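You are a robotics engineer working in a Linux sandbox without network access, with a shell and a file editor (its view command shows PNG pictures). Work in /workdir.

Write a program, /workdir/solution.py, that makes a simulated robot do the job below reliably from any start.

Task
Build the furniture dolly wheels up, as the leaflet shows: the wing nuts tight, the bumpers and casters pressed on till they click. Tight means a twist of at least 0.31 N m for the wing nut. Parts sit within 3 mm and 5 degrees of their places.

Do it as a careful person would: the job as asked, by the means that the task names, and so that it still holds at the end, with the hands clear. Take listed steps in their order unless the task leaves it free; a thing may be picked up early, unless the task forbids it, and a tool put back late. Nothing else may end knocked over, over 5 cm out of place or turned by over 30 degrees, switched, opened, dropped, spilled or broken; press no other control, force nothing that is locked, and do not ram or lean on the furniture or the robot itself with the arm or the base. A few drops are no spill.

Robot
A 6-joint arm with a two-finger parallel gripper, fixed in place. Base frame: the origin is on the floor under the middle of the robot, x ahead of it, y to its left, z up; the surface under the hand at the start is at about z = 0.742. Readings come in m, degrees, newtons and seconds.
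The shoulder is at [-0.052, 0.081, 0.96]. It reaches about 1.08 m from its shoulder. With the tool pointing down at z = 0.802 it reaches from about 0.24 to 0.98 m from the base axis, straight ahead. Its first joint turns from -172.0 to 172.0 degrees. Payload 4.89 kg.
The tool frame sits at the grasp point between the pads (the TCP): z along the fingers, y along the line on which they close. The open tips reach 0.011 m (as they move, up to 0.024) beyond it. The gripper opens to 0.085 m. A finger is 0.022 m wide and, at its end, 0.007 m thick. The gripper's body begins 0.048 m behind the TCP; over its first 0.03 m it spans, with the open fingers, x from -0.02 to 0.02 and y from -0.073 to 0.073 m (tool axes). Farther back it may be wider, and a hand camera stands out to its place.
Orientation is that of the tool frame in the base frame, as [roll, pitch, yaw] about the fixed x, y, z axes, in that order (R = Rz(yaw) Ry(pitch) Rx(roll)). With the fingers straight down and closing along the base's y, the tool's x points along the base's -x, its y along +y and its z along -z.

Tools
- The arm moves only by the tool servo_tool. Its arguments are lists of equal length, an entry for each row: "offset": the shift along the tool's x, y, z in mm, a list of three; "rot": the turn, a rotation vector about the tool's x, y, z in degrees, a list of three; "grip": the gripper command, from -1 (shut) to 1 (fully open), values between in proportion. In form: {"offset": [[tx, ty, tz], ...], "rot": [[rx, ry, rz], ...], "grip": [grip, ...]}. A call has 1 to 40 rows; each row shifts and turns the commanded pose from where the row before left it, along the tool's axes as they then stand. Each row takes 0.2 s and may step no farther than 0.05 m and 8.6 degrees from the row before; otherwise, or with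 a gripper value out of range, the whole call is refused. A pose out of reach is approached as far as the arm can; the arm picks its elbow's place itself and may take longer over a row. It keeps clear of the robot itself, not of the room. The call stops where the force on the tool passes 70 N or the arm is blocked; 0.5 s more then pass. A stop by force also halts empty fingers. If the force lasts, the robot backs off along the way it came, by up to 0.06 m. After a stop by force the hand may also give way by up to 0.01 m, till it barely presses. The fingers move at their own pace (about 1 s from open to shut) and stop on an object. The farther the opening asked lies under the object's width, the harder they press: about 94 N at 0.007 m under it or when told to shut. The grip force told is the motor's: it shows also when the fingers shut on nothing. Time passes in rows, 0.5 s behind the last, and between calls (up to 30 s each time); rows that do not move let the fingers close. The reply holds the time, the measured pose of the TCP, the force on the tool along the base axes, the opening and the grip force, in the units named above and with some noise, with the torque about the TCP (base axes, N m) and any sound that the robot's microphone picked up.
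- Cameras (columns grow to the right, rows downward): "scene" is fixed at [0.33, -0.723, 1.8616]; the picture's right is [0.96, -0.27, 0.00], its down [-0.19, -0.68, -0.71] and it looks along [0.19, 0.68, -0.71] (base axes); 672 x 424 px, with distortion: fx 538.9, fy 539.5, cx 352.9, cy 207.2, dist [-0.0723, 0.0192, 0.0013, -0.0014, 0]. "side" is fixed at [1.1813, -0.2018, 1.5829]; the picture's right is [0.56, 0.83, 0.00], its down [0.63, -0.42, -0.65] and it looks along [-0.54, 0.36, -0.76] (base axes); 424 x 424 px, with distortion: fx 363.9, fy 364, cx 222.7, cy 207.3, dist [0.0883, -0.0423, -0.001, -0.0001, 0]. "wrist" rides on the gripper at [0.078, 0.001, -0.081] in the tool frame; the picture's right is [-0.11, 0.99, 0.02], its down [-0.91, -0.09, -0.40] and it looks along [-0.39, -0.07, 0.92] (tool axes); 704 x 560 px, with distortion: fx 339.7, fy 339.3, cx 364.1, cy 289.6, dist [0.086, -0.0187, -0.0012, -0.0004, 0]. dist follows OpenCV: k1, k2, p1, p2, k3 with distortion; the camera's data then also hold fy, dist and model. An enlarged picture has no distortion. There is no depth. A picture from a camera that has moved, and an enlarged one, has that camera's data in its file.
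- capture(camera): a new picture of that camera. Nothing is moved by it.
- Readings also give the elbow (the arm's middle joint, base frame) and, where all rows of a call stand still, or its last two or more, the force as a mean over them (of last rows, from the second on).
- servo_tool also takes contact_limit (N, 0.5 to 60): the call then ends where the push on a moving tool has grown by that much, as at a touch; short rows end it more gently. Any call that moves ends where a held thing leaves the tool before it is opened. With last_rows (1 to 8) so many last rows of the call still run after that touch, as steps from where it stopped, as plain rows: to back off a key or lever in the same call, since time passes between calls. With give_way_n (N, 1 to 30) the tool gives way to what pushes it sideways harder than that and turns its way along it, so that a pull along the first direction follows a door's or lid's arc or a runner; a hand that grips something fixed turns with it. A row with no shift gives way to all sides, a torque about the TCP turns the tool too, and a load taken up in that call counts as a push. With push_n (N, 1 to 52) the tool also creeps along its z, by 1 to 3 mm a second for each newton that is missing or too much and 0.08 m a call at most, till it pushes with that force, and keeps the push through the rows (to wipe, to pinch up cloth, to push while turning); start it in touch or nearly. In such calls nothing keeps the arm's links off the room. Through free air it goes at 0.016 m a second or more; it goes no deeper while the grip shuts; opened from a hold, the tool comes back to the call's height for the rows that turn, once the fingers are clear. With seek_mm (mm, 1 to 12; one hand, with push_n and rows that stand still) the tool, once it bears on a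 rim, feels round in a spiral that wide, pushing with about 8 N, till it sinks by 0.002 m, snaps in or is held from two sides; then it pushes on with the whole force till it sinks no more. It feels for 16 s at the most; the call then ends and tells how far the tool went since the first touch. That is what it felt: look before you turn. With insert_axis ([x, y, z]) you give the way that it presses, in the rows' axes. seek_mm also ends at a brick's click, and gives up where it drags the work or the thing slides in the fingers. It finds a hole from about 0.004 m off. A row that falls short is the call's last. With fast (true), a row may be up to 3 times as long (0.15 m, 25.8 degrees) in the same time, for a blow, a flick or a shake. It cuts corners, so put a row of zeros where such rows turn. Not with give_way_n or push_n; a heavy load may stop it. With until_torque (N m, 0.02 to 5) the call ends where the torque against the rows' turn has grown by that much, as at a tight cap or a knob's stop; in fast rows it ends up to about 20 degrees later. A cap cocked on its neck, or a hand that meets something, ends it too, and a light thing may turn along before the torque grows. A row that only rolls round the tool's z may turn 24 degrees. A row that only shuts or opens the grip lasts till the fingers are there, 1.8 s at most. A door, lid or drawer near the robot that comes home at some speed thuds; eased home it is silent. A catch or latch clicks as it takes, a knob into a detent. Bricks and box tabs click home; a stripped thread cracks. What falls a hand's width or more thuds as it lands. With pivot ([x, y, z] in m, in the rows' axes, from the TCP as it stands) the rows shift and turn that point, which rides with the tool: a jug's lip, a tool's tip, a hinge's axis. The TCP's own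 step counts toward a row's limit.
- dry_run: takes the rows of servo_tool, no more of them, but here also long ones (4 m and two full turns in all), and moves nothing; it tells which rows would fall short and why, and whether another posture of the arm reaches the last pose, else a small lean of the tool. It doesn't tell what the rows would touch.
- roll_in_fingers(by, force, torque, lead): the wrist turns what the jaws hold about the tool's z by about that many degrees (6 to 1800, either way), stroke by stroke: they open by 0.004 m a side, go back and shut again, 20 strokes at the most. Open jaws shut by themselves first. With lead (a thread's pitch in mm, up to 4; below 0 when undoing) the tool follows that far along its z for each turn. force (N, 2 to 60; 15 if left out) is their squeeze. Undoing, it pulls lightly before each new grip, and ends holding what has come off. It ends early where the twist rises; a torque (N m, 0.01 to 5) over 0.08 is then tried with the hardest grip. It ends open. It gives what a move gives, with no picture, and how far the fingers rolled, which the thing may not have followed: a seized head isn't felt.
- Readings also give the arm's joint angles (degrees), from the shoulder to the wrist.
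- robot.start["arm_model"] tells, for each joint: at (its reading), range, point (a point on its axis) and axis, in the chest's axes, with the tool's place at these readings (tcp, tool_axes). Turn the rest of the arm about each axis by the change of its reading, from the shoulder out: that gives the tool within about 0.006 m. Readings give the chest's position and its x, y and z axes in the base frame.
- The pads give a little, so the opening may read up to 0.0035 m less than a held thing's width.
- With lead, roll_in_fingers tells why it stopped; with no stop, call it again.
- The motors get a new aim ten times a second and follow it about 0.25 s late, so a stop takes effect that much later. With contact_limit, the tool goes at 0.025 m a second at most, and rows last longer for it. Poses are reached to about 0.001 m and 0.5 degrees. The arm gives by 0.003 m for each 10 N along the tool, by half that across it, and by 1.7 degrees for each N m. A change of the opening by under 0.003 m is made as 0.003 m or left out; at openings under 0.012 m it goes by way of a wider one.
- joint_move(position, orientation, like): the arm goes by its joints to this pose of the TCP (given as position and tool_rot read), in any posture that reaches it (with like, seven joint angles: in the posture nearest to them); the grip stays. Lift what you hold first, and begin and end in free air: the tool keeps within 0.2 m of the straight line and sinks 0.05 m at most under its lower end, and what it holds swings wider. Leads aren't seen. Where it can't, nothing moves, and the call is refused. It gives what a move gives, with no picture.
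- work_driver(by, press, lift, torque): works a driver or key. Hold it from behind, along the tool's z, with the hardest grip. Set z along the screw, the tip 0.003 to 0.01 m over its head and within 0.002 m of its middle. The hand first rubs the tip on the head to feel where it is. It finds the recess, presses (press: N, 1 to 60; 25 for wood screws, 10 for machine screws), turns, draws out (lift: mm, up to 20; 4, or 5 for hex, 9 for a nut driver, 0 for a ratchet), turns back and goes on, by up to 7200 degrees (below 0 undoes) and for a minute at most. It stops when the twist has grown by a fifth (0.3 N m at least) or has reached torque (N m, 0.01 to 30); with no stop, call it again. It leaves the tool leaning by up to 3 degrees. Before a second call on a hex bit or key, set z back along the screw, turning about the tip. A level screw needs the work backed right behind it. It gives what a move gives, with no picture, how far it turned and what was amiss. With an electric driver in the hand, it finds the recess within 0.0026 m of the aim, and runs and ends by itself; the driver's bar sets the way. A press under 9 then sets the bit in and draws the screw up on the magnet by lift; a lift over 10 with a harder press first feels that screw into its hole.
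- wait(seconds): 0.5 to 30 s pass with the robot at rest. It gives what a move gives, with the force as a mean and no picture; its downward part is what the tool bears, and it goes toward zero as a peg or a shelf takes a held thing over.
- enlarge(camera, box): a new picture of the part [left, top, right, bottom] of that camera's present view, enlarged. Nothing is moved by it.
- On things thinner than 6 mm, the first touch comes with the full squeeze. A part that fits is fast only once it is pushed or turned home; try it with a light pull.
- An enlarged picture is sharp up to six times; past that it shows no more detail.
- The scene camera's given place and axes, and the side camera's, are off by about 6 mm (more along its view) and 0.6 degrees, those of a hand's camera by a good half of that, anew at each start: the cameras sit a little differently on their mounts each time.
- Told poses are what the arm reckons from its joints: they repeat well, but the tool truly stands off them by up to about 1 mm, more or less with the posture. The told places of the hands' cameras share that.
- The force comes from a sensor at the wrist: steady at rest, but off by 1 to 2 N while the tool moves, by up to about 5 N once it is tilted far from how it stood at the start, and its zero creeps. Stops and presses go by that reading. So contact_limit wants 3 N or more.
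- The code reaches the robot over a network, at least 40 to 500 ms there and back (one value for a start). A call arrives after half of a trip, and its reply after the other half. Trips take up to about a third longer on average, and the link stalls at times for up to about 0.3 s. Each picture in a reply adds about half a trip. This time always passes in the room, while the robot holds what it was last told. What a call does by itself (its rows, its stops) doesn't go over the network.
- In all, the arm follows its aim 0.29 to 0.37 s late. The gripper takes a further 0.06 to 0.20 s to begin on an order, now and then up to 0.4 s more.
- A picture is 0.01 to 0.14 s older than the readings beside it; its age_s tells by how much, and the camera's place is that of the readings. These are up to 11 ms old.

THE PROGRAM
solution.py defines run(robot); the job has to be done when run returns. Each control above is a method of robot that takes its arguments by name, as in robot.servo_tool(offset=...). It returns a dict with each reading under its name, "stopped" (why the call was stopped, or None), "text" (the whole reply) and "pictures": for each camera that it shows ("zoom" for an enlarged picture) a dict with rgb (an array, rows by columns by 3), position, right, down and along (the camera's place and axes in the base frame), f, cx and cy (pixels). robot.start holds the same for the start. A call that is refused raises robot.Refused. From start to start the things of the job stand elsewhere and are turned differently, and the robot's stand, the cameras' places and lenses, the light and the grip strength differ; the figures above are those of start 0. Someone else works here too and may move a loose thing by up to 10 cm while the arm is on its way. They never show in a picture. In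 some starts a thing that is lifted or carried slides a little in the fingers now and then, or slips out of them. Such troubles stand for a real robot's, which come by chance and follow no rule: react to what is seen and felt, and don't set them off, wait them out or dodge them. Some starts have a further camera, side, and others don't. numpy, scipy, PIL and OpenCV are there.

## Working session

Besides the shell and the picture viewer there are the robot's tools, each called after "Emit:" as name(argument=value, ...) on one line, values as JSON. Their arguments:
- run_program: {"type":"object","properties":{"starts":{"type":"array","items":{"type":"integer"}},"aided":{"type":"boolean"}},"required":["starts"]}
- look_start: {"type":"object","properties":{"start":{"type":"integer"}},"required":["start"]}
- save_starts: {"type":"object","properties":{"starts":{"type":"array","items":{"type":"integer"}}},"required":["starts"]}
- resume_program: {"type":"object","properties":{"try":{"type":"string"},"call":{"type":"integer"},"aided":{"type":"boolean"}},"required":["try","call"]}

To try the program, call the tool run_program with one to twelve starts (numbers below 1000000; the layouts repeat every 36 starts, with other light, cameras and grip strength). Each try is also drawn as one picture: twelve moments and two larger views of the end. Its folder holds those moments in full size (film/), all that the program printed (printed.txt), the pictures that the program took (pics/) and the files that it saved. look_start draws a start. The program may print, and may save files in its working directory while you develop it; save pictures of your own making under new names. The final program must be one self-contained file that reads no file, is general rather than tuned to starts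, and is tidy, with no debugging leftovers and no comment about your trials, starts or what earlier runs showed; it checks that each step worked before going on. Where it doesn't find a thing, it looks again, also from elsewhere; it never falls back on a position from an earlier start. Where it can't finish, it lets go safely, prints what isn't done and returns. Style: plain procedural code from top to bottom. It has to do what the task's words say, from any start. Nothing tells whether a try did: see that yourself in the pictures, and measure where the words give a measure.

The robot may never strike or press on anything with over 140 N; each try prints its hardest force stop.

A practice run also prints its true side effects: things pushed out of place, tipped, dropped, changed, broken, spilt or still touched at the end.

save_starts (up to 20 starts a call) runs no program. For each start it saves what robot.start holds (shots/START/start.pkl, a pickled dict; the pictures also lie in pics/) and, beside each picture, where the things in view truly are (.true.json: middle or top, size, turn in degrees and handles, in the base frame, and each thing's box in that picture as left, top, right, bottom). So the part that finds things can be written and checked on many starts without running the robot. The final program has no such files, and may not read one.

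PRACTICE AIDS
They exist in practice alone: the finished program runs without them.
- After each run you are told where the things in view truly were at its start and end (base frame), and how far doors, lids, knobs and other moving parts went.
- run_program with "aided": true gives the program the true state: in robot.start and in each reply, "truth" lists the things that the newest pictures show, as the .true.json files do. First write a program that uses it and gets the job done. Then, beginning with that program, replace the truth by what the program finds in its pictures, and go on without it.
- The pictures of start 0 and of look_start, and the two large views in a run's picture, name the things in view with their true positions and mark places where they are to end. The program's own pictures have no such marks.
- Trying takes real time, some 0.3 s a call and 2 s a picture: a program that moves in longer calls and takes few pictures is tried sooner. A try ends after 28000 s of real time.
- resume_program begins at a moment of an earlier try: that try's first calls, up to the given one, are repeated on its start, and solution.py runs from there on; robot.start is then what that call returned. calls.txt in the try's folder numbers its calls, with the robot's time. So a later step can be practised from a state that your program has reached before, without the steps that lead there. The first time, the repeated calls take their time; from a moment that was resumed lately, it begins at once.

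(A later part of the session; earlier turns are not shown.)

```bash
cd /workdir && cat src/c_vision.py src/d_arm.py
```

```text
# ---------------------------------------------------------------- fitting shapes to pictures
# A view is an enlarged (so undistorted) picture with the camera's told pose, the tool's pose
# and the things that ride in front of the lens.

def eye_of(view):
    return view["told"] @ arm["eye_fix"]


def pixels(view, points):
    q = apply(inv(eye_of(view)), points)
    return view["f"] * q[..., :2] / np.maximum(q[..., 2:], 1.0) + view["centre"]


def smoothed(view, sigma):
    """The picture at a set brightness with its shadows lifted, blurred by about sigma pixels."""
    level = max(0, round(2 * np.log2(max(sigma, 1e-3) / 0.9)))
    if level not in view["blurs"]:
        lifted = np.sqrt(view["rgb"].astype(np.float32) + 6)
        lifted *= 220 / lifted.mean()
        view["blurs"][level] = cv2.GaussianBlur(lifted, (0, 0), 0.9 * 2 ** (level / 2))
    return view["blurs"][level]


def in_sight(view, points):
    """Which of the points lie in the picture and behind neither the fingers nor what they hold."""
    uv = pixels(view, points)
    clear = (uv > 4).all(1) & (uv < view["size"] - 5).all(1)
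    for planes, T in view["screens"]:
        clear[clear] = ~hidden(planes, apply(inv(T), points[clear]), apply(inv(T), at(eye_of(view))))
    return clear


def outline(shape, T, eye):
    """Places, directions and weights of the edge points that show from eye."""
    local = apply(inv(T), eye)
    rays = local - shape["points"]
    left, right = (rays * shape["left"]).sum(1) > 0, (rays * shape["right"]).sum(1) > 0
    shown = np.flatnonzero(((left ^ right) | (shape["crease"] & left)) & (shape["weight"] > 0))
    shown = shown[~hidden(shape["planes"], shape["points"][shown], local)]
    return apply(T, shape["points"][shown]), shape["along"][shown] @ T[:3, :3].T, shape["weight"][shown]


def find_edges(shape, T, view, reach):
    """For each visible edge point: place, direction across, way to the picture's edge, weight, clearness."""
    eye = at(eye_of(view))
    points, along, weight = outline(shape, T, eye)
    keep = in_sight(view, points) & (norm(np.cross(unit(points - eye), along), axis=1) > 0.25)
    points, along, weight = points[keep], along[keep], weight[keep]
    if not len(points):
        return points, along, weight, weight, weight
    across = unit(np.cross(points - eye, along))
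    pixel = np.median((points - eye) @ eye_of(view)[:3, 2]) / view["f"]
    reach = max(reach, 3 * pixel)
    step = max(reach / 12, 0.7 * pixel)
    ways = np.arange(-round(reach / step) - 2, round(reach / step) + 3) * step
    picture = smoothed(view, 0.9 * step / pixel)
    profile = 0
    for side in (-2 * step, 0, 2 * step):
        uv = pixels(view, (points + side * along)[:, None] + ways[:, None] * across[:, None])
        profile = profile + cv2.remap(picture, uv.astype(np.float32), None, cv2.INTER_LINEAR,
                                      borderMode=cv2.BORDER_REPLICATE) / 3
    slope = norm(profile[:, 2:] - profile[:, :-2], axis=2)
    floor = 2.5 * np.percentile(slope, 20) + 1.5
    before, here, after = slope[:, :-2], slope[:, 1:-1], slope[:, 2:]
    clearness = np.clip((here - min(floor, 8)) / 8, 0, 1) * (here >= before) * (here > after)
    best = (clearness * here ** 0.3 * np.exp(-1.5 * (ways[2:-2] / reach) ** 2)).argmax(1)
    pick = np.arange(len(points)), best
    bend = np.minimum(before[pick] - 2 * here[pick] + after[pick], -1e-6)
    way = ways[2:-2][best] + step * np.clip((before[pick] - after[pick]) / (2 * bend), -0.5, 0.5)
    return points, across, way, weight, clearness[pick]


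def agreement(shape, T, views):
    """The share of the shape's visible edges that the pictures bear out."""
    found = total = 0
    for view in views:
        pixel = norm(at(T) - at(eye_of(view))) / view["f"]
        tolerance = max(0.3 + min(shape["radius"], 100) / 150, 0.9 * pixel)
        _, _, way, weight, clearness = find_edges(shape, T, view, 2 * tolerance)
        found += (weight * np.minimum(2 * clearness, 1) * (abs(way) < tolerance)).sum()
        total += weight.sum()
    return found / max(total, 12)


def robust_step(A, ways, weights, softness, slack, so_far):
    """Least squares that discounts outliers; slack says how far each unknown may stray."""
    step = np.zeros(A.shape[1])
    for _ in range(4):
        w = 4 * weights / (1 + ((ways - A @ step) / softness) ** 2) ** 2 / max(softness, 0.3) ** 2 * 0.09
        step = np.linalg.solve(A.T @ (w[:, None] * A) + np.diag(slack ** -2.0),
                               A.T @ (w * ways) - so_far / slack ** 2)
    return step


def fit(shape, T, views, slack, reach=2.0, axes=np.eye(4)):
    """Draws the pose T to the pictures' edges. slack: leeway of the three shifts and turns along axes."""
    slack, so_far, R = np.maximum(np.array(slack, float), 1e-3), np.zeros(6), axes[:3, :3]
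    for span in np.geomspace(reach, min(reach, 0.5 + shape["radius"] / 200), 5):
        found = [find_edges(shape, T, view, span) for view in views]
        points, across, ways, weight, clearness = (np.concatenate(column) for column in zip(*found))
        pivot = apply(T, shape["middle"])
        A = np.c_[across @ R, np.radians(np.cross(points - pivot, across)) @ R]
        step = robust_step(A, ways, weight * clearness, 0.5 * span, slack, so_far)
        so_far += step
        T = shift(*R @ step[:3]) @ turned(T, R @ step[3:], pivot)
    return T, agreement(shape, T, views)


def from_above(view, middle, half, cell):
    """The picture laid on the level square round middle: colours, where it is seen, and each cell's place."""
    ticks = np.arange(-round(half / cell), round(half / cell) + 1) * cell
    places = np.dstack(np.meshgrid(ticks, ticks) + (np.zeros((len(ticks),) * 2),)) + middle
    pixel = norm(middle - at(eye_of(view))) / view["f"]
    flat = cv2.remap(smoothed(view, 0.5 * cell / pixel), pixels(view, places).astype(np.float32), None,
                     cv2.INTER_LINEAR, borderMode=cv2.BORDER_REPLICATE)
    coarse = cv2.resize(places, (len(ticks) // 6 + 1,) * 2)
    seen = in_sight(view, coarse.reshape(-1, 3)).reshape(coarse.shape[:2])
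    return flat, cv2.resize(seen.astype(np.float32), flat.shape[:2]) > 0.99, places


def edge_maps(flat, seen):
    """For eight directions, how surely an edge crosses that direction at each cell (0 to 1)."""
    gx, gy = cv2.Sobel(flat, cv2.CV_32F, 1, 0) / 4, cv2.Sobel(flat, cv2.CV_32F, 0, 1) / 4
    xx, yy, xy = (gx * gx).sum(2), (gy * gy).sum(2), (gx * gy).sum(2)
    power = xx + yy
    floor = 6 * np.percentile(power[seen], 30) + 30 if seen.any() else 1.0
    strength = power / (0.5 * power + 0.5 * cv2.dilate(power, np.ones((3, 3))) + floor) * seen
    cos2, sin2 = (xx - yy) / (power + 1e-6), 2 * xy / (power + 1e-6)
    maps = [strength * np.maximum(cos2 * np.cos(a) + sin2 * np.sin(a), 0) ** 2 for a in np.arange(8) * np.pi / 4]
    return [cv2.GaussianBlur(m.astype(np.float32), (0, 0), 0.6) for m in maps]


def match(maps, offsets, along, weight, margin):
    """Slides edge points (offsets in cells) over the maps; the result is smaller by margin all round."""
    size = len(maps[0]) - 2 * margin
    corners = np.clip(np.round(offsets).astype(int) + margin, 0, 2 * margin)
    directions = np.round(np.arctan2(along[:, 0], -along[:, 1]) / np.pi * 8).astype(int) % 8
    total = np.zeros((size, size), np.float32)
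    for (x, y), direction, w in zip(corners, directions, weight):
        cv2.scaleAdd(maps[direction][y:y + size, x:x + size], float(w), total, total)
    return total / max(weight.sum(), 1e-6)


def search(shape, guesses, view, within, keep=3, spread=0.0):
    """Tries each guessed pose at all level shifts up to within; gives the best few unlike poses, spread apart."""
    eye = at(eye_of(view))
    cell = max(0.5, shape["radius"] / 150, min(within / 100, shape["radius"] / 36))
    middle = np.mean([apply(T, shape["middle"]) for T in guesses], axis=0)
    slant = norm(eye - middle) / (eye[2] - middle[2])
    margin = round((shape["radius"] * min(slant + 0.1, 2) + 10) / cell)
    flat, seen, _ = from_above(view, middle, (margin + round(within / cell)) * cell, cell)
    maps = edge_maps(flat, seen)
    results = []
    for T in guesses:
        points, along, weight = outline(shape, T, eye)
        some = slice(None, None, len(points) // 130 + 1)
        ends = [eye + (p - eye) * ((middle[2] - eye[2]) / (p[:, 2:] - eye[2]))
                for p in (points[some], points[some] + 0.5 * along[some])]
        scores = match(maps, (ends[0] - middle)[:, :2] / cell, ends[1] - ends[0], weight[some], margin)
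        for _ in range(keep):
            _, top, _, where = cv2.minMaxLoc(scores)
            results.append((top, shift(*(np.array(where) - len(scores) // 2) * cell, 0) @ T))
            cv2.circle(scores, where, max(6, int(spread / cell)), 0.0, -1)
    results.sort(key=lambda result: -result[0])
    best = []
    for top, T in results:
        if len(best) == keep or top < 0.12:
            break
        gaps = [apart(apply(T, shape["middle"]), apply(B, shape["middle"])) for B in best]
        if all(gap >= spread and (gap > 8 * cell or norm((T - B)[:3, :3]) > 0.6) for gap, B in zip(gaps, best)):
            best.append(T)
    return best


# ---------------------------------------------------------------- the arm

HAND_DOWN = np.diag([-1.0, 1.0, -1.0, 1.0])
OPEN = 85.0


def hand(position, heading, tilt=0.0):
    """Tool pose whose camera looks along heading, the fingers swung that way by tilt from straight down."""
    return shift(*position) @ rz(heading) @ ry(-tilt) @ HAND_DOWN


def read_arm_model(start):
    """Link lengths, from the axes of the joints."""
    model = start["arm_model"]
    point, axis = np.array(model["point"]) * 1000, np.array(model["axis"])

    def link(a, b):
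        return norm(np.cross(point[b] - point[a], axis[1]))

    wrist = point[5] + axis[1] * ((point[6] - point[5]) @ axis[1])
    wrist = wrist + axis[5] * ((point[6] - wrist) @ axis[5])
    arm.update(base=np.array(start["chest position"]) * 1000 + [point[0][0], point[0][1], point[1][2]],
               upper=link(1, 3), fore=link(3, 4), aside=(wrist - point[0]) @ axis[1],
               neck=norm(np.cross(wrist - point[4], axis[1])), hand=norm(np.array(model["tcp"]) * 1000 - wrist))


def posture(T):
    """Base turn and the three wrist angles for a tool pose, and the forearm's end (out, up) from the shoulder."""
    z = T[:3, 2]
    wrist = at(T) - arm["hand"] * z - arm["base"]
    swing = np.arctan2(wrist[1], wrist[0]) - np.arcsin(min(1, arm["aside"] / norm(wrist[:2])))
    out, left = np.array([np.cos(swing), np.sin(swing), 0]), np.array([-np.sin(swing), np.cos(swing), 0])
    back = unit(z[2] * out - (z @ out) * UP)
    end = wrist + arm["neck"] * back
    angles = swing, np.arctan2(-back[2], -back @ out), np.arcsin(z @ left), np.arctan2(-back @ T[:3, 1], back @ T[:3, 0])
    return np.degrees(angles), np.array([end @ out, end[2]])


def in_reach(T, spare=8):
    (_, pitch, side, roll), end = posture(T)
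    return bool(abs(roll) < 172 and abs(side) < 72 and abs(pitch) < 100 and end[0] > 130
                and norm(end) < arm["upper"] + arm["fore"] - spare)


def path(A, B, step=45.0, twist=7.5):
    """Poses from A to B on a straight line; the wrist angles blend, so none runs past its end."""
    first, last = posture(A)[0], posture(B)[0]
    count = max(1, int(np.ceil(norm(at(B) - at(A)) / step)))
    while True:
        poses = [A]
        for share in np.arange(1, count + 1) / count:
            swing, pitch, side, roll = first + share * (last - first)
            poses.append(shift(*(at(A) + share * (at(B) - at(A)))) @ rz(swing) @ ry(-pitch) @ rx(side) @ rz(-roll)
                         @ HAND_DOWN)
        widest = max(norm(rotvec(inv(a) @ b)) for a, b in zip(poses, poses[1:]))
        if widest <= twist:
            return poses[1:]
        count = max(count + 1, int(count * widest / twist))


def note(reply):
    T = shift(*np.array(reply["position"]) * 1000)
    T[:3, :3] = Rotation.from_euler("xyz", reply["tool_rot"], degrees=True).as_matrix()
    arm.update(T=T, gap=reply["finger_gap"] * 1000, squeeze=reply["gripper_force"],
               force=np.array(reply.get("mean force", reply["force"])), twist=reply["wrist_torque"][2])
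    arm["clock"] = reply["clock"]  #D
    return reply


def follow_aim(travel, stopped):
    """Rows add to the commanded pose, which the readings only scatter round: keep a running estimate of it."""
    off, twist = at(arm["T"]) - at(arm["aim"]), rotvec(arm["T"] @ inv(arm["aim"]))
    if stopped or norm(off) > 2.5 or norm(twist) > 1.2:
        arm.update(aim=arm["T"], doubt=np.ones(2))
        return
    doubt = arm["doubt"] + [0.05 + arm["doubt"][1] * (travel / 150) ** 2, 0.02]
    arm["doubt"] = gain = doubt / (doubt + 1)
    arm["aim"] = shift(*gain[0] * off) @ turned(arm["aim"], gain[1] * twist, at(arm["aim"]))


def send(poses, openings=None, loaded=False, **options):
    """Runs the tool through poses, a row each. A loaded tool is held off its commanded pose by what it bears on."""
    openings = openings or [arm["opening"]] * len(poses)
    for k in range(0, len(poses), 40):
        chain = [arm["aim"]] + poses[k:k + 40]
        steps = [inv(a) @ b for a, b in zip(chain, chain[1:])]
        reply = note(arm["robot"].servo_tool(
            offset=[at(s).round(3).tolist() for s in steps], rot=[rotvec(s).round(4).tolist() for s in steps],
            grip=[float(np.clip(2 * o / OPEN - 1, -1, 1)) for o in openings[k:k + 40]], **options))
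        arm.update(aim=chain[-1], opening=openings[k:k + 40][-1])
        extra = [l[:110] for l in reply["text"].split("\n") if not l.startswith(("clock", "position", "tool_rot", "force", "wrist_torque", "finger_gap", "gripper_force", "joint angles", "elbow", "joints allow", "chest", "mean force")) and "as was asked" not in l]  #D
        if extra: log("  !", extra, at(arm["T"]), arm["force"])  #D
        if reply["stopped"] or not loaded:
            follow_aim(norm(at(chain[-1]) - at(chain[0])), reply["stopped"])
        if arm["held"] and arm["gap"] < arm["opening"] + 1.5:
            raise Setback("the %s slipped out of the fingers" % arm["held"]["kind"])
        if reply["stopped"] and not (options or loaded):
            raise Setback("the arm was stopped on its way")
        if reply["stopped"]:
            break
    return reply


def go(*targets, step=45.0, rest=1, **options):
    poses = [arm["aim"]]
    for T in targets:
        poses += path(poses[-1], T, step) + [T] * rest
    return send(poses[1:], **options)


def feel(T, force=6.0, step=2.5):
    """Creeps to T; tells whether it touched something on the way."""
    return bool(go(T, step=step, contact_limit=force)["stopped"])


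def set_fingers(opening, **options):
    return send([arm["aim"]], [min(opening, OPEN)], **options)


def told_pose(picture):
    T = shift(*np.array(picture["position"]) * 1000)
    T[:3, :3] = Rotation.from_matrix(np.c_[picture["right"], picture["down"], picture["along"]]).as_matrix()
    return T


def sight(tool, picture=None):
    """The view that the hand camera has from this tool pose; without a picture it only tells what would show."""
    lens, screens = picture or arm["lens"], [(finger_planes(arm["gap"]), tool)]
    if arm["held"]:
        screens.append((shapes[arm["held"]["kind"]]["planes"], tool @ arm["held"]["grip"]))
    return dict(rgb=lens["rgb"], size=np.array(lens["rgb"].shape[1::-1]), f=lens["f"], blurs={}, screens=screens,
                centre=np.array([lens["cx"], lens["cy"]]) - 0.5, told=tool @ arm["mount"], tool=tool)


def look(points=None, margin=0.0):
    """A view from the hand camera: all of it, or enlarged round the points with a margin in mm."""
    whole = sight(arm["T"])
    size = whole["size"]
    low, high = np.zeros(2), size
    if points is not None:
        points = np.atleast_2d(points)
        uv = pixels(whole, points)
        pad = whole["f"] * margin / np.maximum(apply(inv(eye_of(whole)), points)[:, 2:], 20)
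        low, high = np.clip((uv - pad).min(0), 0, size), np.clip((uv + pad).max(0), 0, size)
        half = size / 2 * np.clip(((high - low) / size).max(), 1 / 6, 1)
        middle = np.clip((low + high) / 2, half, size - half)
        low, high = middle - half, middle + half
    picture = arm["robot"].enlarge(camera="wrist", box=[int(round(v)) for v in (*low, *high)])["pictures"]["zoom"]
    return sight(told_pose(picture) @ inv(arm["mount"]), picture)


def wake(robot):
    for store in (arm, world, shapes):
        store.clear()
    arm.update(robot=robot, eye_fix=np.eye(4), doubt=np.ones(2), held=None)
    world.update(loose=[], built=[])
    note(robot.start)
    read_arm_model(robot.start)
    lens = robot.start["pictures"].get("wrist") or robot.capture(camera="wrist")["pictures"]["wrist"]
    arm.update(aim=arm["T"], opening=OPEN, lens=lens, mount=inv(arm["T"]) @ told_pose(lens))
```

```bash
cd /workdir && cat src/e_deck.py src/f_survey.py
```

```text
# ---------------------------------------------------------------- finding the deck, truing the camera

def sized(scale):
    return np.diag([scale, scale, scale, 1.0])


def outward(point):
    """The bearing of a point from the arm's first joint."""
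    return bearing(point - arm["base"])


def lookout(azimuth, radius=620.0, height=260.0):
    """A tool pose high over the table, from which the camera looks down on it."""
    return hand(apply(shift(*arm["base"]) @ rz(azimuth), [radius, 0, height]), azimuth)


def adjust(deck, views, reach, eye_slack):
    """Fits the deck's pose and size (both in the matrix deck) and the camera's seat on the hand to the views."""
    shape = shapes["plain deck"]
    slack = np.r_[30, 30, 8, 0.05, 0.05, 10, 0.05, np.full(3, 4 * eye_slack), np.full(3, 0.5 * eye_slack)]
    so_far = np.r_[np.zeros(7), at(arm["eye_fix"]), rotvec(arm["eye_fix"])]
    for span in np.geomspace(reach, 1.0, 7):
        rows = []
        for view in views:
            points, across, ways, weight, clearness = find_edges(shape, deck, view, span)
            eye, spokes = eye_of(view), points - at(deck)
            rows.append(np.c_[across, np.radians(np.cross(spokes, across)), (spokes * across).sum(1),
                              -across @ eye[:3, :3], -np.radians(np.cross(points - at(eye), across)) @ eye[:3, :3],
                              ways, weight * clearness])
        rows = np.vstack(rows)
        step = robust_step(rows[:, :13], rows[:, 13], rows[:, 14], 0.5 * span, slack, so_far)
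        so_far += step
        deck = shift(*step[:3]) @ turned(deck, step[3:6], at(deck)) @ sized(1 + step[6])
        arm["eye_fix"] = arm["eye_fix"] @ shift(*step[7:10]) @ turn(step[10:])
    return deck, agreement(shape, deck, views)


def spot_deck(view, level):
    """The deck, of any size, in a wide view of a table at about this level; or None."""
    eye = eye_of(view)
    below = np.r_[at(eye)[:2] + 0.5 * eye[:2, 2] * (at(eye)[2] - level), level]
    guesses = [shift(*below) @ rz(yaw) @ sized(scale) for yaw in range(0, 180, 3) for scale in (0.93, 0.97, 1.02, 1.07)]
    fits = [adjust(T, [view], 14, 1e-4) for T in search(shapes["plain deck"], guesses, view, 350, 4)]
    deck, score = max(fits, key=lambda result: result[1], default=(None, 0))
    return deck if score > 0.55 else None


def find_deck():
    """Sweeps the camera round the robot till it has the deck; then looks at it from many sides."""
    shapes["plain deck"] = deck_shape(1.0)
    first = outward(at(arm["T"]))
    go(placed(arm["aim"], np.r_[at(arm["aim"])[:2], at(lookout(0))[2]]), rest=0)
    for azimuth in sorted(range(-120, 121, 30), key=lambda a: abs(a - first)):
        go(lookout(azimuth, 540), rest=2)
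        deck = spot_deck(look(), TABLE_ABOUT)
        if deck is not None and measure_deck(outward(at(deck))):
            return True
    return False


def measure_deck(azimuth):
    go(lookout(azimuth, 560), rest=2)
    views = [look()]
    deck = spot_deck(views[0], TABLE_ABOUT)
    if deck is None:
        return False
    if deck[:3, 1] @ (at(deck) - arm["base"]) < 0:
        deck = deck @ rz(180)
    away = bearing(deck[:3, 1])
    for x in (170, -170):
        go(hand(apply(deck, [x, -40, 220]), away), rest=2)
        views.append(look(apply(deck, shapes["plain deck"]["cloud"]), 25))
    deck, score = adjust(deck, views, 10, 1.0)
    for sx, sy, heading, tilt in ((-1, -1, 140, 0), (-1, 1, 50, 0), (1, 1, -40, 0), (1, -1, -130, 0),
                                  (-1, -1, -90, -35), (1, -1, -90, 30)):
        if score < 0.6:
            return False
        bolt = apply(deck, [sx * BOLT[0], sy * BOLT[1], BOLT_TOP])
        go(hand(bolt, away + heading, tilt) @ shift(0, 0, -55), rest=2)
        views += [look(apply(deck, shapes["plain deck"]["cloud"]), 15), look(bolt, 25)]
        deck, score = adjust(deck, views, 4, 1.0)
    log("deck", at(deck), bearing(deck[:3, 0]), norm(deck[:3, 0]) * 100, at(arm["eye_fix"]), rotvec(arm["eye_fix"]), score)  #D
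    world.update(scale=norm(deck[:3, 0]), level=at(deck)[2], deck=shift(*at(deck)) @ rz(bearing(deck[:3, 0])))
    build_shapes(world["scale"])
    return score > 0.6


# ---------------------------------------------------------------- what stands on the table
# world["loose"] lists the parts that are still to be fitted, each with its kind, pose T and score;
# world["built"] lists (kind, pose on the deck) of those that are in place.

def things(skip=None):
    """(shape name, pose) of everything known, but for one loose part."""
    return ([(name, world[name]) for name in ("deck", "rack", "leaflet") if name in world]
            + [(kind, world["deck"] @ T) for kind, T in world["built"]]
            + [(part["kind"], part["T"]) for part in world["loose"] if part is not skip])


def cloud(name, T):
    return apply(T, shapes[name]["cloud"])


def centre(name, T):
    return apply(T, shapes[name]["middle"])


def screened(view, point, radius, others):
    """The view, knowing that these other things may stand between the camera and what lies round point."""
    ray = unit(at(eye_of(view)) - point)
    near = [(shapes[name]["planes"], T) for name, T in others if name not in ("deck", "rack")
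            and norm(np.cross(centre(name, T) - point, ray)) < radius + shapes[name]["radius"]]
    return dict(view, screens=view["screens"] + near)


def ground(point):
    """The height of what lies under a point: the table, the rack, the deck or a batten on it."""
    s = world["scale"]
    x, y, _ = apply(inv(world["deck"]), point) / s
    height = DECK_TOP if abs(x) < 194 and abs(y) < 129 else 0
    if any(kind == "batten" and abs(x) < 152 and abs(y - T[1, 3] / s) < 22 for kind, T in world["built"]):
        height = BATTEN_TOP
    if "rack" in world:
        x, y, _ = apply(inv(world["rack"]), point) / s
        if -111 < x < 96 and abs(y) < 158:
            height = RACK_BAR if x < -45 else RACK_BOARD
    return world["level"] + height * s


def settle(kind, T, eye):
    """A pose found at the table's level, slid along the line of sight up onto what it lies on."""
    middle = centre(kind, T)
    for height in np.array([BATTEN_TOP, RACK_BAR, DECK_TOP, RACK_BOARD]) * world["scale"]:
        way = (eye - middle) / (eye[2] - middle[2]) * height
        if abs(ground(middle + way) - world["level"] - height) < 1:
            return shift(*way) @ T
    return T


def rack_seats(kind):
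    """The poses in which the rack holds this kind of part."""
    if "rack" not in world or kind not in ("washer", "caster"):
        return []
    x, z = (0, RACK_POST) if kind == "washer" else (RACK_HOLES, RACK_BAR)
    return [world["rack"] @ shift(*np.array([x, y, z]) * world["scale"]) for y in RACK_ROW]


def rest_poses(kind, place):
    """The ways in which a part lies on a level top, with its middle over place."""
    faces, yaws = [np.eye(4)], {"batten": range(0, 180, 2), "nut": range(0, 180, 12), "caster": range(0, 360, 10)}
    if kind == "caster":
        faces = [shift(0, 0, 16.5 * world["scale"]) @ ry(-1) @ rx(side * 93) for side in (1, -1)]
    poses = [rz(yaw) @ face for face in faces for yaw in yaws.get(kind, [0])]
    return [shift(*place) @ shift(*-centre(kind, T)[:2], 0) @ T for T in poses]


def shown(kind, T):
    """The name of the shape that shows: a caster that stands has its stem in a hole."""
    return "caster head" if kind == "caster" and T[2, 2] > 0.98 else kind


def pin_down(name, guesses, within, others=()):
    """Enlarges a thing that has about one of the guessed poses; gives its pose, the score and the view."""
    shape, lean, middle = shapes[name], 2 * name.startswith("caster"), centre(name, guesses[0])
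    view = look(np.vstack([cloud(name, T)[::5] for T in guesses]), within + 3)
    view = screened(view, middle, shape["radius"] + within, others)
    starts = search(shape, guesses, view, within, 2 + lean) or guesses[:1]
    T, score = max((fit(shape, T, [view], (3, 3, 0, lean, lean, 8)) for T in starts), key=lambda result: result[1])
    points = outline(shape, T, at(eye_of(view)))[0]
    return T, score * min(1.0, in_sight(view, points).mean() / 0.55), view


def missing(kind):
    """How many parts of a kind are not surely accounted for."""
    known = [name for name, _ in world["built"]] + [part["kind"] for part in world["loose"] if part["score"] > SURE]
    return len(SEATS[kind]) - known.count(kind)


def add_part(kind, T, score):
    """Lists a part that was seen, unless a better seen thing has its place."""
    def overlaps(name, other):
        return min(apart(cloud(name, other), centre(kind, T)).min(), apart(cloud(kind, T), centre(name, other)).min()) < 6

    rivals = [part for part in world["loose"] if overlaps(part["kind"], part["T"])]
    taken = any(name != "batten" and overlaps(name, world["deck"] @ seat) for name, seat in world["built"])
    if score < LIKELY or taken or any(part["score"] >= score for part in rivals):
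        return None
    log("found", kind, at(inv(world["deck"]) @ T), T[2, 2], score)  #D
    part = dict(kind=kind, T=T, score=score, tries=0)
    forget(*rivals)
    world["loose"].append(part)
    return part


def forget(*parts):
    world["loose"] = [part for part in world["loose"] if not any(part is other for other in parts)]


def spot(kind, view, middle, within):
    """Looks for parts of a kind that lie round middle in the present view."""
    shape, eye = shapes[kind], at(eye_of(view))
    sure = [(part["kind"], part["T"]) for part in world["loose"] if part["score"] > SURE + 0.1]
    sure += [(name, T) for name, T in things() if name == "leaflet"]
    sure += [(name, world["deck"] @ T) for name, T in world["built"] if name != "batten" or kind == "batten"]
    view = screened(view, middle, 1.5 * within + shape["radius"], sure)
    for T in search(shape, rest_poses(kind, np.r_[middle[:2], world["level"]]), view, within, 3, 25):
        if kind == "batten":
            T = settle(kind, T, eye)
            add_part(kind, *pin_down(kind, [T @ rz(yaw / 2) for yaw in range(-4, 5)], 25)[:2])
        elif fit(shape, T, [view], (3, 3, 0, 0, 0, 8))[1] > LIKELY - 0.12:
            rest = settle(kind, T, eye)
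            place = np.r_[centre(kind, rest)[:2], world["level"] + rest[2, 3] - T[2, 3]]
            if not any(apart(place, at(seat)) < 25 for seat in rack_seats(kind)):
                add_part(kind, *pin_down(kind, rest_poses(kind, place), 8, sure)[:2])
        if missing(kind) <= 0:
            break


def spot_on_rack():
    for kind, yaws in (("caster", range(0, 360, 10)), ("washer", [0])):
        for seat in rack_seats(kind):
            if in_sight(sight(arm["T"]), cloud(kind, seat)).all():
                add_part(kind, *pin_down(shown(kind, seat), [seat @ rz(yaw) for yaw in yaws], 5)[:2])


def find_rack(view):
    guesses = [shift(*at(view["tool"])[:2], world["level"]) @ rz(yaw) for yaw in range(0, 360, 2)]
    turns = [rz(flip + yaw / 2) for flip in (0, 180) for yaw in range(-4, 5)]
    found = [pin_down("rack", [T @ R for R in turns], 30) for T in search(shapes["rack"], guesses, view, 320, 3)]
    T, score, _ = max(found, key=lambda result: result[1], default=(None, 0, None))
    log("rack", score)  #D
    if score > 0.6:
        world["rack"] = T
    return score > 0.6


def find_leaflet():
    """The leaflet is a bright board that leans back, somewhere behind the deck."""
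    views = []
    for x in (-120, 120):
        go(hand(apply(world["deck"], [x, -20, 430]), bearing(world["deck"][:3, 1]), 28), rest=2)
        views.append(look())
    places = apply(world["deck"], np.mgrid[-300:301:7, 130:420:5, 0:1].reshape(3, -1).T)
    brightness = [np.log(smoothed(view, 1.2)[..., 0]) for view in views]
    results = []
    for yaw, lean in itertools.product(range(-30, 31, 2), (25, 29, 33)):
        T, contrast, rims = placed(world["deck"], np.zeros(3)) @ rz(yaw), 0, []
        for grow in (-5, 7):
            corners = np.array([(x * (207 + grow), 0, 148 + z * (148 + grow)) for x, z in CORNERS])
            rims.append(apply(T @ rx(-lean), np.linspace(corners, np.roll(corners, -1, 0), 9)[1:-1].reshape(-1, 3)))
        for view, picture in zip(views, brightness):
            inside, outside = (cv2.remap(picture, pixels(view, places[:, None] + rim).astype(np.float32), None,
                                         cv2.INTER_LINEAR, borderMode=cv2.BORDER_REPLICATE) for rim in rims)
            contrast += np.clip(inside - outside, -0.25, 0.25).mean(1) / len(views)
        results.append((contrast.max(), placed(T, places[contrast.argmax()])))
    contrast, T = max(results, key=lambda result: result[0])
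    log("leaflet", contrast, at(inv(world["deck"]) @ T), bearing((inv(world["deck"]) @ T)[:3, 0]))  #D
    if contrast > 0.05:
        world["leaflet"] = T


def survey(stations, kinds):
    """Scans the table, patch by patch, from high stations (azimuth from the deck's, radius, height)."""
    stations = [lookout(outward(at(world["deck"])) + azimuth, radius, height) for azimuth, radius, height in stations]
    patches = [middle for middle in apply(world["deck"], np.mgrid[-750:751:150, -300:451:150, 0:1].reshape(3, -1).T)
               if 330 < apart(middle, arm["base"]) < 1120]
    patches.sort(key=lambda middle: apart(middle, at(world["deck"])))
    square = 100 * np.c_[np.array(CORNERS + ((0, 0),)), np.zeros(5)]
    set_fingers(OPEN)
    rack_seen = False
    for station in stations:
        travel(station)
        view = look()
        rack_seen = rack_seen or find_rack(view)
        if any(kind in kinds and missing(kind) > 0 for kind in ("washer", "caster")):
            spot_on_rack()
        if "batten" in kinds and missing("batten") > 0:
            spot("batten", view, at(station), 350)
        for middle in patches:
            first, second = sorted(stations, key=lambda T: apart(middle, at(T @ arm["mount"])))[:2]
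            wanted = [kind for kind in kinds if kind != "batten" and missing(kind) > 0]
            due = first is station or second is station and not in_sight(sight(first), middle + square).all()
            if wanted and due and in_sight(view, middle + square).any():
                patch = look(middle, 135)
                for kind in reversed(wanted):
                    spot(kind, patch, middle, 95)
        if all(missing(kind) <= 0 for kind in kinds):
            break
```

```bash
cd /workdir && cat src/g_plan.py src/h_work.py
```

```text
# ---------------------------------------------------------------- keeping clear of things

def hand_boxes(opening):
    """The hand, with its camera and some room to spare behind the fingers, as boxes in the tool frame."""
    x, y, z = at(arm["mount"])
    return finger_boxes(opening) + [(-22, 22, -45, 45, -80, -46), (-44, 44, -46, 46, -305, -75),
                                    (30, x + 34, y - 22, y + 22, -155, z + 8), (-70, -30, -26, 26, -145, -78)]


def clearance(T, opening, others, load=False):
    """How far the hand and wrist (and their load, if asked) stay from the table and the other things."""
    if not in_reach(T):
        return -1.0
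    boxes = np.array(hand_boxes(opening), float)
    bodies = [(T, boxes[:, 0::2], boxes[:, 1::2])]
    if load and arm["held"]:
        points = shapes[arm["held"]["kind"]]["cloud"]
        bodies.append((T @ arm["held"]["grip"], points.min(0)[None], points.max(0)[None]))
    (swing, _, _, _), (out, up) = posture(T)
    joints = apply(shift(*arm["base"]) @ rz(swing), [(out, 0, up), (out, arm["aside"] / 2, up), (out, arm["aside"], up)])
    least = min(40.0, joints[0, 2] - WRIST - world["level"])
    for frame, low, high in bodies:
        least = min(least, np.minimum(low * frame[2, :3], high * frame[2, :3]).sum(1).min() + frame[2, 3] - world["level"])
    points = np.vstack([cloud(name, pose) for name, pose in others])
    least = min(least, norm(points[points[:, 2] > joints[0, 2] - WRIST - 40, None] - joints, axis=2).min(initial=999) - WRIST)
    for frame, low, high in bodies:
        local = apply(inv(frame), points)
        local = local[((local > low.min(0) - least) & (local < high.max(0) + least)).all(1), None]
        least = min(least, norm(np.maximum(np.maximum(low - local, local - high), 0), axis=2).min(initial=999))
    return least


def route(A, B, others):
    """The lowest way from A to B that clears the things, as a list of stops; or None."""
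    def room(T):
        return clearance(T, arm["gap"], others, load=True)

    wanted = min(14, 0.7 * room(A), 0.7 * room(B))
    for inward, rise in sorted(itertools.product((0, 120), (-999, 0, 25, 55, 90, 140, 220, 320)), key=sum):
        height = min(max(A[2, 3], B[2, 3]) + rise, max(A[2, 3], B[2, 3], world["level"] + 400))
        stops = [raised(T, max(0, height - T[2, 3])) for T in (A, B)]
        if inward:
            stops[1:1] = [shift(*-inward * unit((at(T) - arm["base"]) * [1, 1, 0])) @ T for T in stops]
        stops = [T for last, T in zip([A] + stops, stops + [B]) if norm(T - last) > 1e-6] or [B]
        if all(room(T) > max(wanted, 0) for last, stop in zip([A] + stops, stops) for T in path(last, stop, 15, 5)):
            return stops
    return None


def travel(T, skip=None):
    stops = route(arm["aim"], T, things(skip))
    if stops is None:
        log("no route", clearance(arm["aim"], arm["gap"], things(skip), True), clearance(T, arm["gap"], things(skip), True))  #D
        raise Setback("the hand has no free way")
    go(*stops)


def backed(T, distance):
    return T @ shift(0, 0, -distance)


def elbow_room(T, opening, others):
    """The room round the fingers at T and on the way there; they may come close to what lies under them."""
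    here = clearance(T, opening, others)
    if here < 0.3 or not in_reach(raised(T, 30)):
        return -1.0
    return min([here + 4] + [clearance(P, opening, others) for P in (raised(T, 5), raised(T, 25), backed(T, 30), backed(T, HOVER))])


def awkwardness(T):
    """A cost that grows as the hand leans and as its camera is turned away from the robot's side."""
    (_, pitch, side, roll), _ = posture(T)
    return between(T[:3, 2], -UP) / 10 + (roll / 110) ** 2 + (side / 45) ** 4


# ---------------------------------------------------------------- choosing a grip

def pinch(point, heading, tilt, width, past):
    """A grip whose fingertips reach past a point."""
    return backed(hand(point, heading, tilt), tip_depth(width) - past)


def low_pinch(point, heading, tilt, width):
    """A grip on an upright line through point; the pads' lowest corner comes down to that point's height."""
    corner = min(11.0, 1.5 / np.tan(np.radians(tilt) + 1e-6))
    return hand(apply(shift(*point) @ rz(heading), [-corner, 0, 0]), heading, tilt) @ shift(-11, 0, -tip_depth(width))


def grips(part):
    """The ways to take a part: (tool pose in the part's frame, width, cost, whether it can be fitted so)."""
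    kind, s, product = part["kind"], world["scale"], itertools.product
    around, tilts = range(0, 360, 15), (0, 12, 24, 36)
    if kind == "bumper":
        return [(low_pinch([0, 0, 3], heading, tilt, 44 * s), 44 * s, 0, True) for heading, tilt in product(around, tilts)]
    if kind == "batten":
        return [(low_pinch([x, 0, 5], heading, tilt, 40 * s), 40 * s, abs(x) / 15, True)
                for x, heading, tilt in product((0, 25, -25, 60, -60), (0, 180), tilts + (-12, -24))]
    if kind == "washer":
        below = min(4.0, part["T"][2, 3] - ground(at(part["T"])) - 0.5)
        return [(pinch([0, 0, 0], heading, tilt, 30 * s, below), 30 * s, 0, True) for heading, tilt in product(around, tilts)]
    if kind == "nut":
        by_hub = [(low_pinch([0, 0, 2.5], heading + skew, tilt, 19 * s), 19 * s, abs(skew) / 10, tilt == 0)
                  for heading, skew, tilt in product((0, 180), (0, 18, -18), tilts)]
        by_wings = [(low_pinch([0, 0, 9 * s], heading, tilt, 42 * s), 42 * s, 1, False)
                    for heading, tilt in product((90, -90), tilts)]
        return by_hub + by_wings
    by_fork = [(pinch(np.array([5, 0, 28]) * s, heading, tilt, 28 * s, 10), 28 * s, abs(tilt) / 5, True)
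               for heading, tilt in product((0, 180), (0, 20, -20, 40, -40, -65))]
    on_side = [rx(-90 * side) @ rz(90 * side) for side in (1, -1)]    # z: the side that lies up; x: along the stem
    by_disc = [(side @ pinch([0.5, 0, 0], heading + skew, tilt, 32 * s, 7), 32 * s, abs(skew) / 3 + (tilt < 15), heading == 0)
               for side, skew, (heading, tilt) in product(on_side, (0, 9, -9), ((0, 18), (0, 8), (180, 12), (180, 24), (180, 36)))]
    by_wheel = [(shift(*np.array(AXLE) * s) @ side @ pinch([0, 0, 0], bearing(inv(side)[:3, :3] @ AXLE) + heading, tilt, 50 * s, 6),
                 50 * s, 2, False) for side, heading, tilt in product(on_side, (0, 25, -25, 180, 155, -155), tilts)]
    return by_fork if abs(part["T"][2, 1]) < 0.7 else by_disc + by_wheel


def free_spots(part):
    """Poses for a part on a bare bit of the table or the deck that the hand reaches with ease."""
    kind = part["kind"]
    points = np.vstack([cloud(name, T) for name, T in things(part)])
    spots = []
    for place in apply(world["deck"], np.mgrid[-600:601:30, -240:241:30, 0:1].reshape(3, -1).T):
        if 450 < apart(place, arm["base"]) < 800 and cv2.pointPolygonTest(world["table"], tuple(place[:2]), True) > 25:
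            place[2] = ground(place)
            reach = shapes[kind]["radius"]
            room = apart(points[points[:, 2] > place[2] + 1], place).min() - reach
            if room > 8 and all(ground(place + [reach * x, reach * y, 0]) == place[2] for x, y in CORNERS):
                spots.append((apart(place, at(part["T"])) - 15 * min(room, 45), len(spots), place))
    faces = [T for T in rest_poses(kind, np.zeros(3)) if T[2, 1] * part["T"][2, 1] > -0.1]
    return [shift(*place) @ rz(yaw) @ faces[0] for _, _, place in sorted(spots)[:7:3] for yaw in range(0, 360, 20)]


def goals(part, grip, fits, seat):
    """Where a part may go in this grip: (pose on the deck, cost)."""
    kind = part["kind"]
    if not fits:
        return []
    if kind == "batten":
        return [(seat @ rz(yaw), 0) for yaw in (0, 180)]
    if kind == "caster" and grip[2, 2] < -0.99:
        return [(seat, 0)]
    seats = [T for T in seats_of(kind) if not filled(kind, T)] if kind == "caster" else [seat]
    return [(T @ rz(yaw), 6 * (apart(at(T), at(seat)) > 1)) for T in seats for yaw in range(0, 360, 10)]


def best_goal(options, grip, opening, others):
    """Of the (pose, cost) options for a part held so, the one that is easiest on the hand; or None."""
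    best, least = None, np.inf
    for cost, _, T in sorted((cost + awkwardness(T @ grip), k, T) for k, (T, cost) in enumerate(options)):
        if cost >= least:
            break
        room = elbow_room(T @ grip, opening, others)
        if room > 1.5 and cost + max(0, 6 - room) < least:
            best, least = T, cost + max(0, 6 - room)
    return best


def stop_short(kind, grip, width):
    """How far over its seat a part is let go, because the fingers reach below it."""
    tips = apply(grip, [(x, y * (width / 2 + 7), tip_depth(width)) for x in (11, -11) for y in (1, -1)])
    return max(0.0, (1.0 if kind == "caster" else 2.0) - tips[:, 2].min())


def release_opening(kind, grip, width):
    """Fingers that lie beside a caster's wheel have to open wide to get past it."""
    return OPEN if kind == "caster" and abs(grip[1, 1]) < 0.5 else width + 12


def plan_move(part, seat):
    """How to take a part, and where to: on the deck, or else to a spot where it can be taken better; or None."""
    kind, others, options, spots = part["kind"], things(part), [], None
    for (grip, width, cost, fits), spare in itertools.product(grips(part), (14, 7)):
        T = part["T"] @ grip
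        if T[2, 2] < -0.7 and in_reach(T, 12):
            options.append((cost + awkwardness(T) + 12 * (not fits) + 2 * (spare < 14), len(options), grip, width, fits, spare))
    best = None
    for cost, _, grip, width, fits, spare in sorted(options):
        if best and cost >= best["cost"]:
            break
        room = elbow_room(part["T"] @ grip, width + spare, others)
        cost += 1.5 * max(0, 6 - room)
        if room < 1 or best and cost >= best["cost"]:
            continue
        if fits:
            short = stop_short(kind, grip, width)
            ends = [(raised(world["deck"] @ T, short), extra) for T, extra in goals(part, grip, fits, seat)]
            goal = best_goal(ends, grip, release_opening(kind, grip, width), others)
            goal = None if goal is None else inv(world["deck"]) @ raised(goal, -short)
        else:
            spots = spots or free_spots(part)
            goal = best_goal([(T, 0) for T in spots], grip, width + 12, others)
        if goal is not None:
            best = dict(cost=cost, grip=grip, width=width, opening=width + spare, room=room, seat=goal if fits else None)
    return best


# ---------------------------------------------------------------- taking and putting down

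def look_round(kinds, place, within=140):
    """Looks from above for parts near a place."""
    set_fingers(OPEN)
    others, heading = things(), outward(place)
    for tilt, distance in itertools.product((0, 12, 25, 38), (220, 290)):
        T = hand(np.r_[place[:2], world["level"]], heading, tilt) @ shift(-25, 0, -distance)
        if clearance(T, OPEN, others) > 15:
            travel(T)
            break
    middle = np.r_[place[:2], world["level"]]
    view = look(middle, within + 40)
    for kind in kinds:
        if missing(kind) > 0:
            spot(kind, look() if kind == "batten" else view, middle, within)


def confirm(part, views):
    """Looks at a part again from where the hand is; with earlier views its height and lean are fitted too."""
    kind, name = part["kind"], shown(part["kind"], part["T"])
    pivot = centre(name, part["T"])
    yaws = {"batten": (0, 1, -1), "nut": (0, 10, -10), "caster": (0, 6, -6)}.get(kind, (0,))
    if views:
        view = screened(look(cloud(name, part["T"]), 6), pivot, shapes[name]["radius"], things(part))
        T, _ = fit(shapes[name], part["T"], views + [view], (3, 3, 3, 3, 3, 5), 2.5)
        if abs(centre(name, T)[2] - pivot[2]) < 2 and between(T[2, :3], part["T"][2, :3]) < 4:
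            T, _ = fit(shapes[name], part["T"], [view], (3, 3, 0, 0, 0, 5))
        score = agreement(shapes[name], T, [view])
    else:
        T, score, view = pin_down(name, [turned(part["T"], UP * yaw, pivot) for yaw in yaws], 10, things(part))
        score = agreement(shapes[name], T, [view])
    log("confirm", kind, at(T) - at(part["T"]), rotvec(T @ inv(part["T"])), score)  #D
    if score < LIKELY:
        forget(part)
        world["lost"] = pivot
        raise Setback("the %s is not where it was seen" % kind)
    if kind in ("bumper", "washer"):
        T = T @ rz(-bearing((inv(part["T"]) @ T)[:3, 0]))
    part.update(T=T, score=max(score, part["score"]))
    return views + [view]


def pick(part, plan):
    """Brings the open fingers round a part, looking at it twice on the way, and shuts them."""
    kind, grip, width = part["kind"], plan["grip"], plan["width"]
    travel(backed(part["T"] @ grip, HOVER))
    set_fingers(plan["opening"])
    views = confirm(part, [])
    above = apply(inv(grip), shapes[kind]["cloud"])[:, 2].min()
    go(backed(part["T"] @ grip, min(HOVER - 20, tip_depth(width) - above + 12)))
    confirm(part, views)
    if elbow_room(part["T"] @ grip, plan["opening"], things(part)) < 0.3:
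        raise Setback("there is no room for the fingers")
    if feel(part["T"] @ grip, 6, 5) and norm(at(arm["T"]) - at(part["T"] @ grip)) > 2.5:
        world["lost"] = at(part["T"])
        forget(part)
        raise Setback("the fingers met something beside the %s" % kind)
    set_fingers(width - 6 if kind == "washer" else 0)
    log("gripped", kind, arm["gap"], width, arm["squeeze"], at(arm["T"]) - at(part["T"] @ grip))  #D
    forget(part)
    world["lost"] = at(part["T"])
    if not -4 < arm["gap"] - width < 3:
        raise Setback("the fingers did not shut on the %s" % kind)
    shape, view = shapes[shown(kind, part["T"])], look(cloud(kind, part["T"]), 6)
    T = shift(*view["tool"][:3, 1] * (inv(grip) - inv(view["tool"]) @ part["T"])[1, 3]) @ part["T"]
    lean, skews = 3 * (kind == "caster"), (0, 9, -9) if kind == "caster" else (0,)
    T, score = max((fit(shape, turned(T, UP * skew, at(T)), [view], (2, 2, 0, lean, lean, 5)) for skew in skews),
                   key=lambda result: result[1])
    seen, score = fit(shape, T, [view], (3, 1, 3, 3, 5, 5), axes=view["tool"])
    log("in hand", at(T) - at(part["T"]), rotvec(T @ inv(part["T"])), at(seen) - at(T), rotvec(seen @ inv(T)), score)  #D
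    if score < LIKELY:
        raise Setback("the %s does not lie in the fingers as planned" % kind)
    arm["held"] = dict(part, grip=inv(view["tool"]) @ T, seen=inv(view["tool"]) @ seen, score=score, width=width)
    del world["lost"]


def check_grip():
    """Sees whether the held part has slid in the fingers, and follows it."""
    held = arm["held"]
    kind, shape = held["kind"], shapes[held["kind"]]
    view = look(cloud(kind, arm["T"] @ held["grip"]), 10)
    view["screens"] = view["screens"][:1]
    tool, slack, pads = view["tool"], (3, 1, 3, 3, 5, 5), [0, 0, tip_depth(held["width"]) - 6]
    T, score = fit(shape, tool @ held["seen"], [view], slack, axes=tool)
    if score < held["score"] - 0.12:
        starts = [tool @ shift(x, 0, z) @ turned(held["seen"], [0, pitch, 0], pads) for x, z, pitch in
                  itertools.product((0, 3, -3, 6, -6, 10, -10), (0, 4, 8, -4), (0, 9, -9, 20, -20))]
        found = [fit(shape, start, [view], slack, 2.5, tool) for start in starts]
        T, score = max(found + [(T, score + 0.03)], key=lambda result: result[1])
    seen = inv(tool) @ T
    if kind in ("bumper", "washer"):
        seen = seen @ rz(-bearing((inv(held["seen"]) @ seen)[:3, 0]))
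    slide = seen @ inv(held["seen"])
    log("check grip", at(seen) - at(held["seen"]), rotvec(slide), score, arm["gap"])  #D
    if score < LIKELY:
        raise Setback("the %s has turned in the fingers" % kind)
    if norm(centre(kind, seen) - centre(kind, held["seen"])) > 0.7 or norm(rotvec(slide)) > (0.4 if kind == "batten" else 2):
        held.update(grip=slide @ held["grip"], seen=seen)


def let_go(opening):
    """Opens the fingers and backs out; gives the part with the pose in which it was left."""
    held, arm["held"] = arm["held"], None
    part = dict(kind=held["kind"], T=arm["T"] @ held["grip"], score=1.0, tries=held["tries"])
    set_fingers(opening)
    if arm["T"][2, 2] < -0.7:
        go(backed(arm["aim"], 45 if part["kind"] != "caster" else HOVER))
    else:
        go(raised(arm["aim"], 30), backed(raised(arm["aim"], 90), 20))
    return part


def put_aside():
    """Lays the held part on a free spot."""
    held = arm["held"]
    spots = free_spots(dict(held, T=arm["T"] @ held["grip"]))
    goal = best_goal([(raised(T, 2), 0) for T in spots], inv(held["grip"]), held["width"] + 12, things())
    if goal is None:
        raise Setback("there is no room to lay the %s down" % held["kind"])
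    log("aside", at(inv(world["deck"]) @ goal))  #D
    travel(raised(goal, 25) @ inv(held["grip"]))
    check_grip()
    go(raised(goal, 8) @ inv(held["grip"]))
    feel(raised(goal, -2.5) @ inv(held["grip"]), 4)
    world["loose"].append(dict(let_go(held["width"] + 12), T=raised(goal, -2)))


# ---------------------------------------------------------------- fitting the parts

def seats_of(kind):
    """The places of this kind of part, as poses on the deck."""
    return [shift(*np.array(place) * world["scale"]) for place in SEATS[kind]]


def filled(kind, seat):
    return any(name == kind and apart(at(T), at(seat)) < 5 for name, T in world["built"])


def check_deck():
    """Fits the deck to what the camera sees from here; tells whether it is still about where it was."""
    view = screened(look(), at(world["deck"]), 300, things())
    T, score = fit(shapes["deck"], world["deck"], [view], (3, 3, 0, 0, 0, 1.5), 5)
    log("check deck", at(T) - at(world["deck"]), rotvec(T @ inv(world["deck"]))[2], score)  #D
    if score > 0.6:
        world["deck"] = T
    return score > 0.6


def find_deck_again():
    travel(hand(at(world["deck"]) + [0, 0, 400], outward(at(world["deck"]))))
    guesses = [world["deck"] @ rz(yaw) for yaw in range(-60, 61, 2)]
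    for T in search(shapes["deck"], guesses, look(), 160):
        T, score, _ = pin_down("deck", [T @ rz(yaw / 2) for yaw in range(-3, 4)], 15,
                               [(kind, T @ seat) for kind, seat in world["built"]])
        log("deck again", at(T) - at(world["deck"]), score)  #D
        if score > 0.6:
            world["deck"] = T
            return
    raise Setback("the deck is not to be seen")


def line_up(seat):
    """Carries the held part over a seat, and measures the pin, bolts or socket that it is to go on."""
    held = arm["held"]
    kind, s = held["kind"], world["scale"]
    name = {"bumper": "pin", "caster": "socket"}.get(kind, "bolt")
    marks = [shift(seat[0, 3] + x * s, seat[1, 3], 0) for x in ((BOLT[0], -BOLT[0]) if kind == "batten" else (0,))]
    for again in (False, True):
        if again:
            find_deck_again()
        above, others = raised(world["deck"] @ seat, ENTRY[kind] * s + 20) @ inv(held["grip"]), things()
        ahead = rz(bearing(above[:3, 1]) - 90)
        stands = [shift(*apply(ahead, way)) @ above for way in
                  ((0, 0, 0), (30, 0, 5), (0, 45, 10), (0, -45, 10), (55, 0, 30), (0, 55, 60), (0, -55, 60), (0, 0, 70))]
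        stands = [T for T in stands if clearance(T, arm["gap"], others, load=True) > 8] or [above]
        points = np.vstack([cloud(name, world["deck"] @ mark @ shift(4 * x, 4 * y, 0)) for mark in marks for x, y in CORNERS])
        travel(max(stands, key=lambda T: in_sight(sight(T), points).mean()))
        check_grip()
        if not check_deck():
            continue
        found = [pin_down(name, [world["deck"] @ mark], 3) for mark in marks]
        ways = [at(T) - at(world["deck"] @ mark) for mark, (T, score, _) in zip(marks, found) if score > LIKELY]
        log("marks", [(at(T) - at(world["deck"] @ mark)).round(1).tolist() + [round(float(score), 2)] for mark, (T, score, _) in zip(marks, found)])  #D
        if ways and norm(np.mean(ways, axis=0)) < 2.5:
            world["deck"] = shift(*np.mean(ways, axis=0)) @ world["deck"]
        return
    raise Setback("the deck cannot be made out under the hand")


def slide_on(seat):
    """Lowers the held part onto a seat, as far as it goes without force."""
    held = arm["held"]
    kind, entry = held["kind"], ENTRY[held["kind"]] * world["scale"]
    for nudge in ((0, 0), (0, 0), (1.3, 0), (-0.7, 1.1), (-0.7, -1.1)):
        line_up(seat)
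        home = shift(*nudge, 0) @ world["deck"] @ seat @ inv(held["grip"])
        short = stop_short(kind, inv(held["grip"]), held["width"])
        go(raised(home, entry + 18), raised(home, entry + 4))
        log("near", at(arm["T"]) - at(raised(home, entry + 4)), rotvec(arm["T"] @ inv(home)))  #D
        feel(raised(home, short - 1), 8 if kind == "batten" else 5, 4 if kind == "batten" else 2)
        left = arm["T"][2, 3] - home[2, 3]
        log("slid on", at(arm["T"]) - at(home), entry, short, arm["force"])  #D
        if left < max(short + 2.5, entry - 2.5 if kind == "nut" else 0):
            return
        go(raised(arm["aim"], entry + 18 - left))
    raise Setback("the %s does not go on" % kind)


def press():
    """Presses straight down, harder and harder, till it clicks; eases off again and tells whether it did."""
    start = T = arm["aim"]
    send([start] * 3, loaded=True)
    zero, clicked = arm["force"], False
    for wanted in (20, 34, 46, 54, 60, 64, 67):
        force = arm["force"] - zero
        T = shift(*0.15 * force[:2], -0.42 * (wanted - force[2])) @ T
        reply = send(path(arm["aim"], T, 4) + [T] * 3, loaded=True)
        clicked = "snap" in reply["text"] or "click" in reply["text"]
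        log("press", wanted, arm["force"] - zero, at(arm["T"]) - at(start), clicked)  #D
        if clicked or reply["stopped"]:
            break
    go(placed(start, at(arm["T"])), step=8, loaded=True)
    return clicked


def roll_rows(start, first, last, step=22.5):
    return [start @ rz(angle) for angle in np.linspace(first, last, int(np.ceil(abs(last - first) / step)) + 1)[1:]]


def start_thread(axis):
    """Turns the held nut, lightly pressed, about the bolt till the thread has it."""
    start = raised(arm["aim"], -2)
    angles = np.linspace(0, 165 - posture(start)[0][3], 39)
    send([start] + [raised(turned(start, -UP * angle, axis), -PITCH * angle / 360) for angle in angles], loaded=True,
         until_torque=0.3)
    height, rest = arm["T"][2, 3], arm["force"][2]
    send([placed(arm["aim"], at(arm["T"]) + 2.5 * UP)] * 4, loaded=True)
    log("thread", start[2, 3] + 2 - height, rest, arm["T"][2, 3] - height, arm["force"])  #D
    caught = arm["T"][2, 3] - height < 1.2
    send([raised(arm["aim"], -2.5)], loaded=True)
    return caught


def screw_down(seat, wings):
    """Spins a started nut down with the fingers as a loose fork round its wings, then tightens it."""
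    s = world["scale"]
    fork, wide = 19 * s + 4, 42 * s + 10
    place = at(world["deck"] @ seat) + (tip_depth(fork) + 6 * s) * UP
    start = min((hand(place, wings + half) for half in (0, 180)), key=lambda T: abs(posture(T)[0][3] + 80))
    set_fingers(wide)
    go(start)
    feel(start)
    lag = 35
    if posture(start)[0][3] > -100:
        lag = 35
    for stroke in range(20):
        forth, back = roll_rows(start, 0, 180 + lag), roll_rows(start, 180 + lag, 0)
        reply = send([start] + forth + [forth[-1]], [fork] * (len(forth) + 2), until_torque=0.2)
        log("stroke", at(arm["T"]) - place, arm["force"], arm["twist"], arm["gap"], posture(arm["T"])[0][3])  #D
        if reply["stopped"]:
            break
        send([forth[-1]] + back, [wide] * (len(back) + 1))
```

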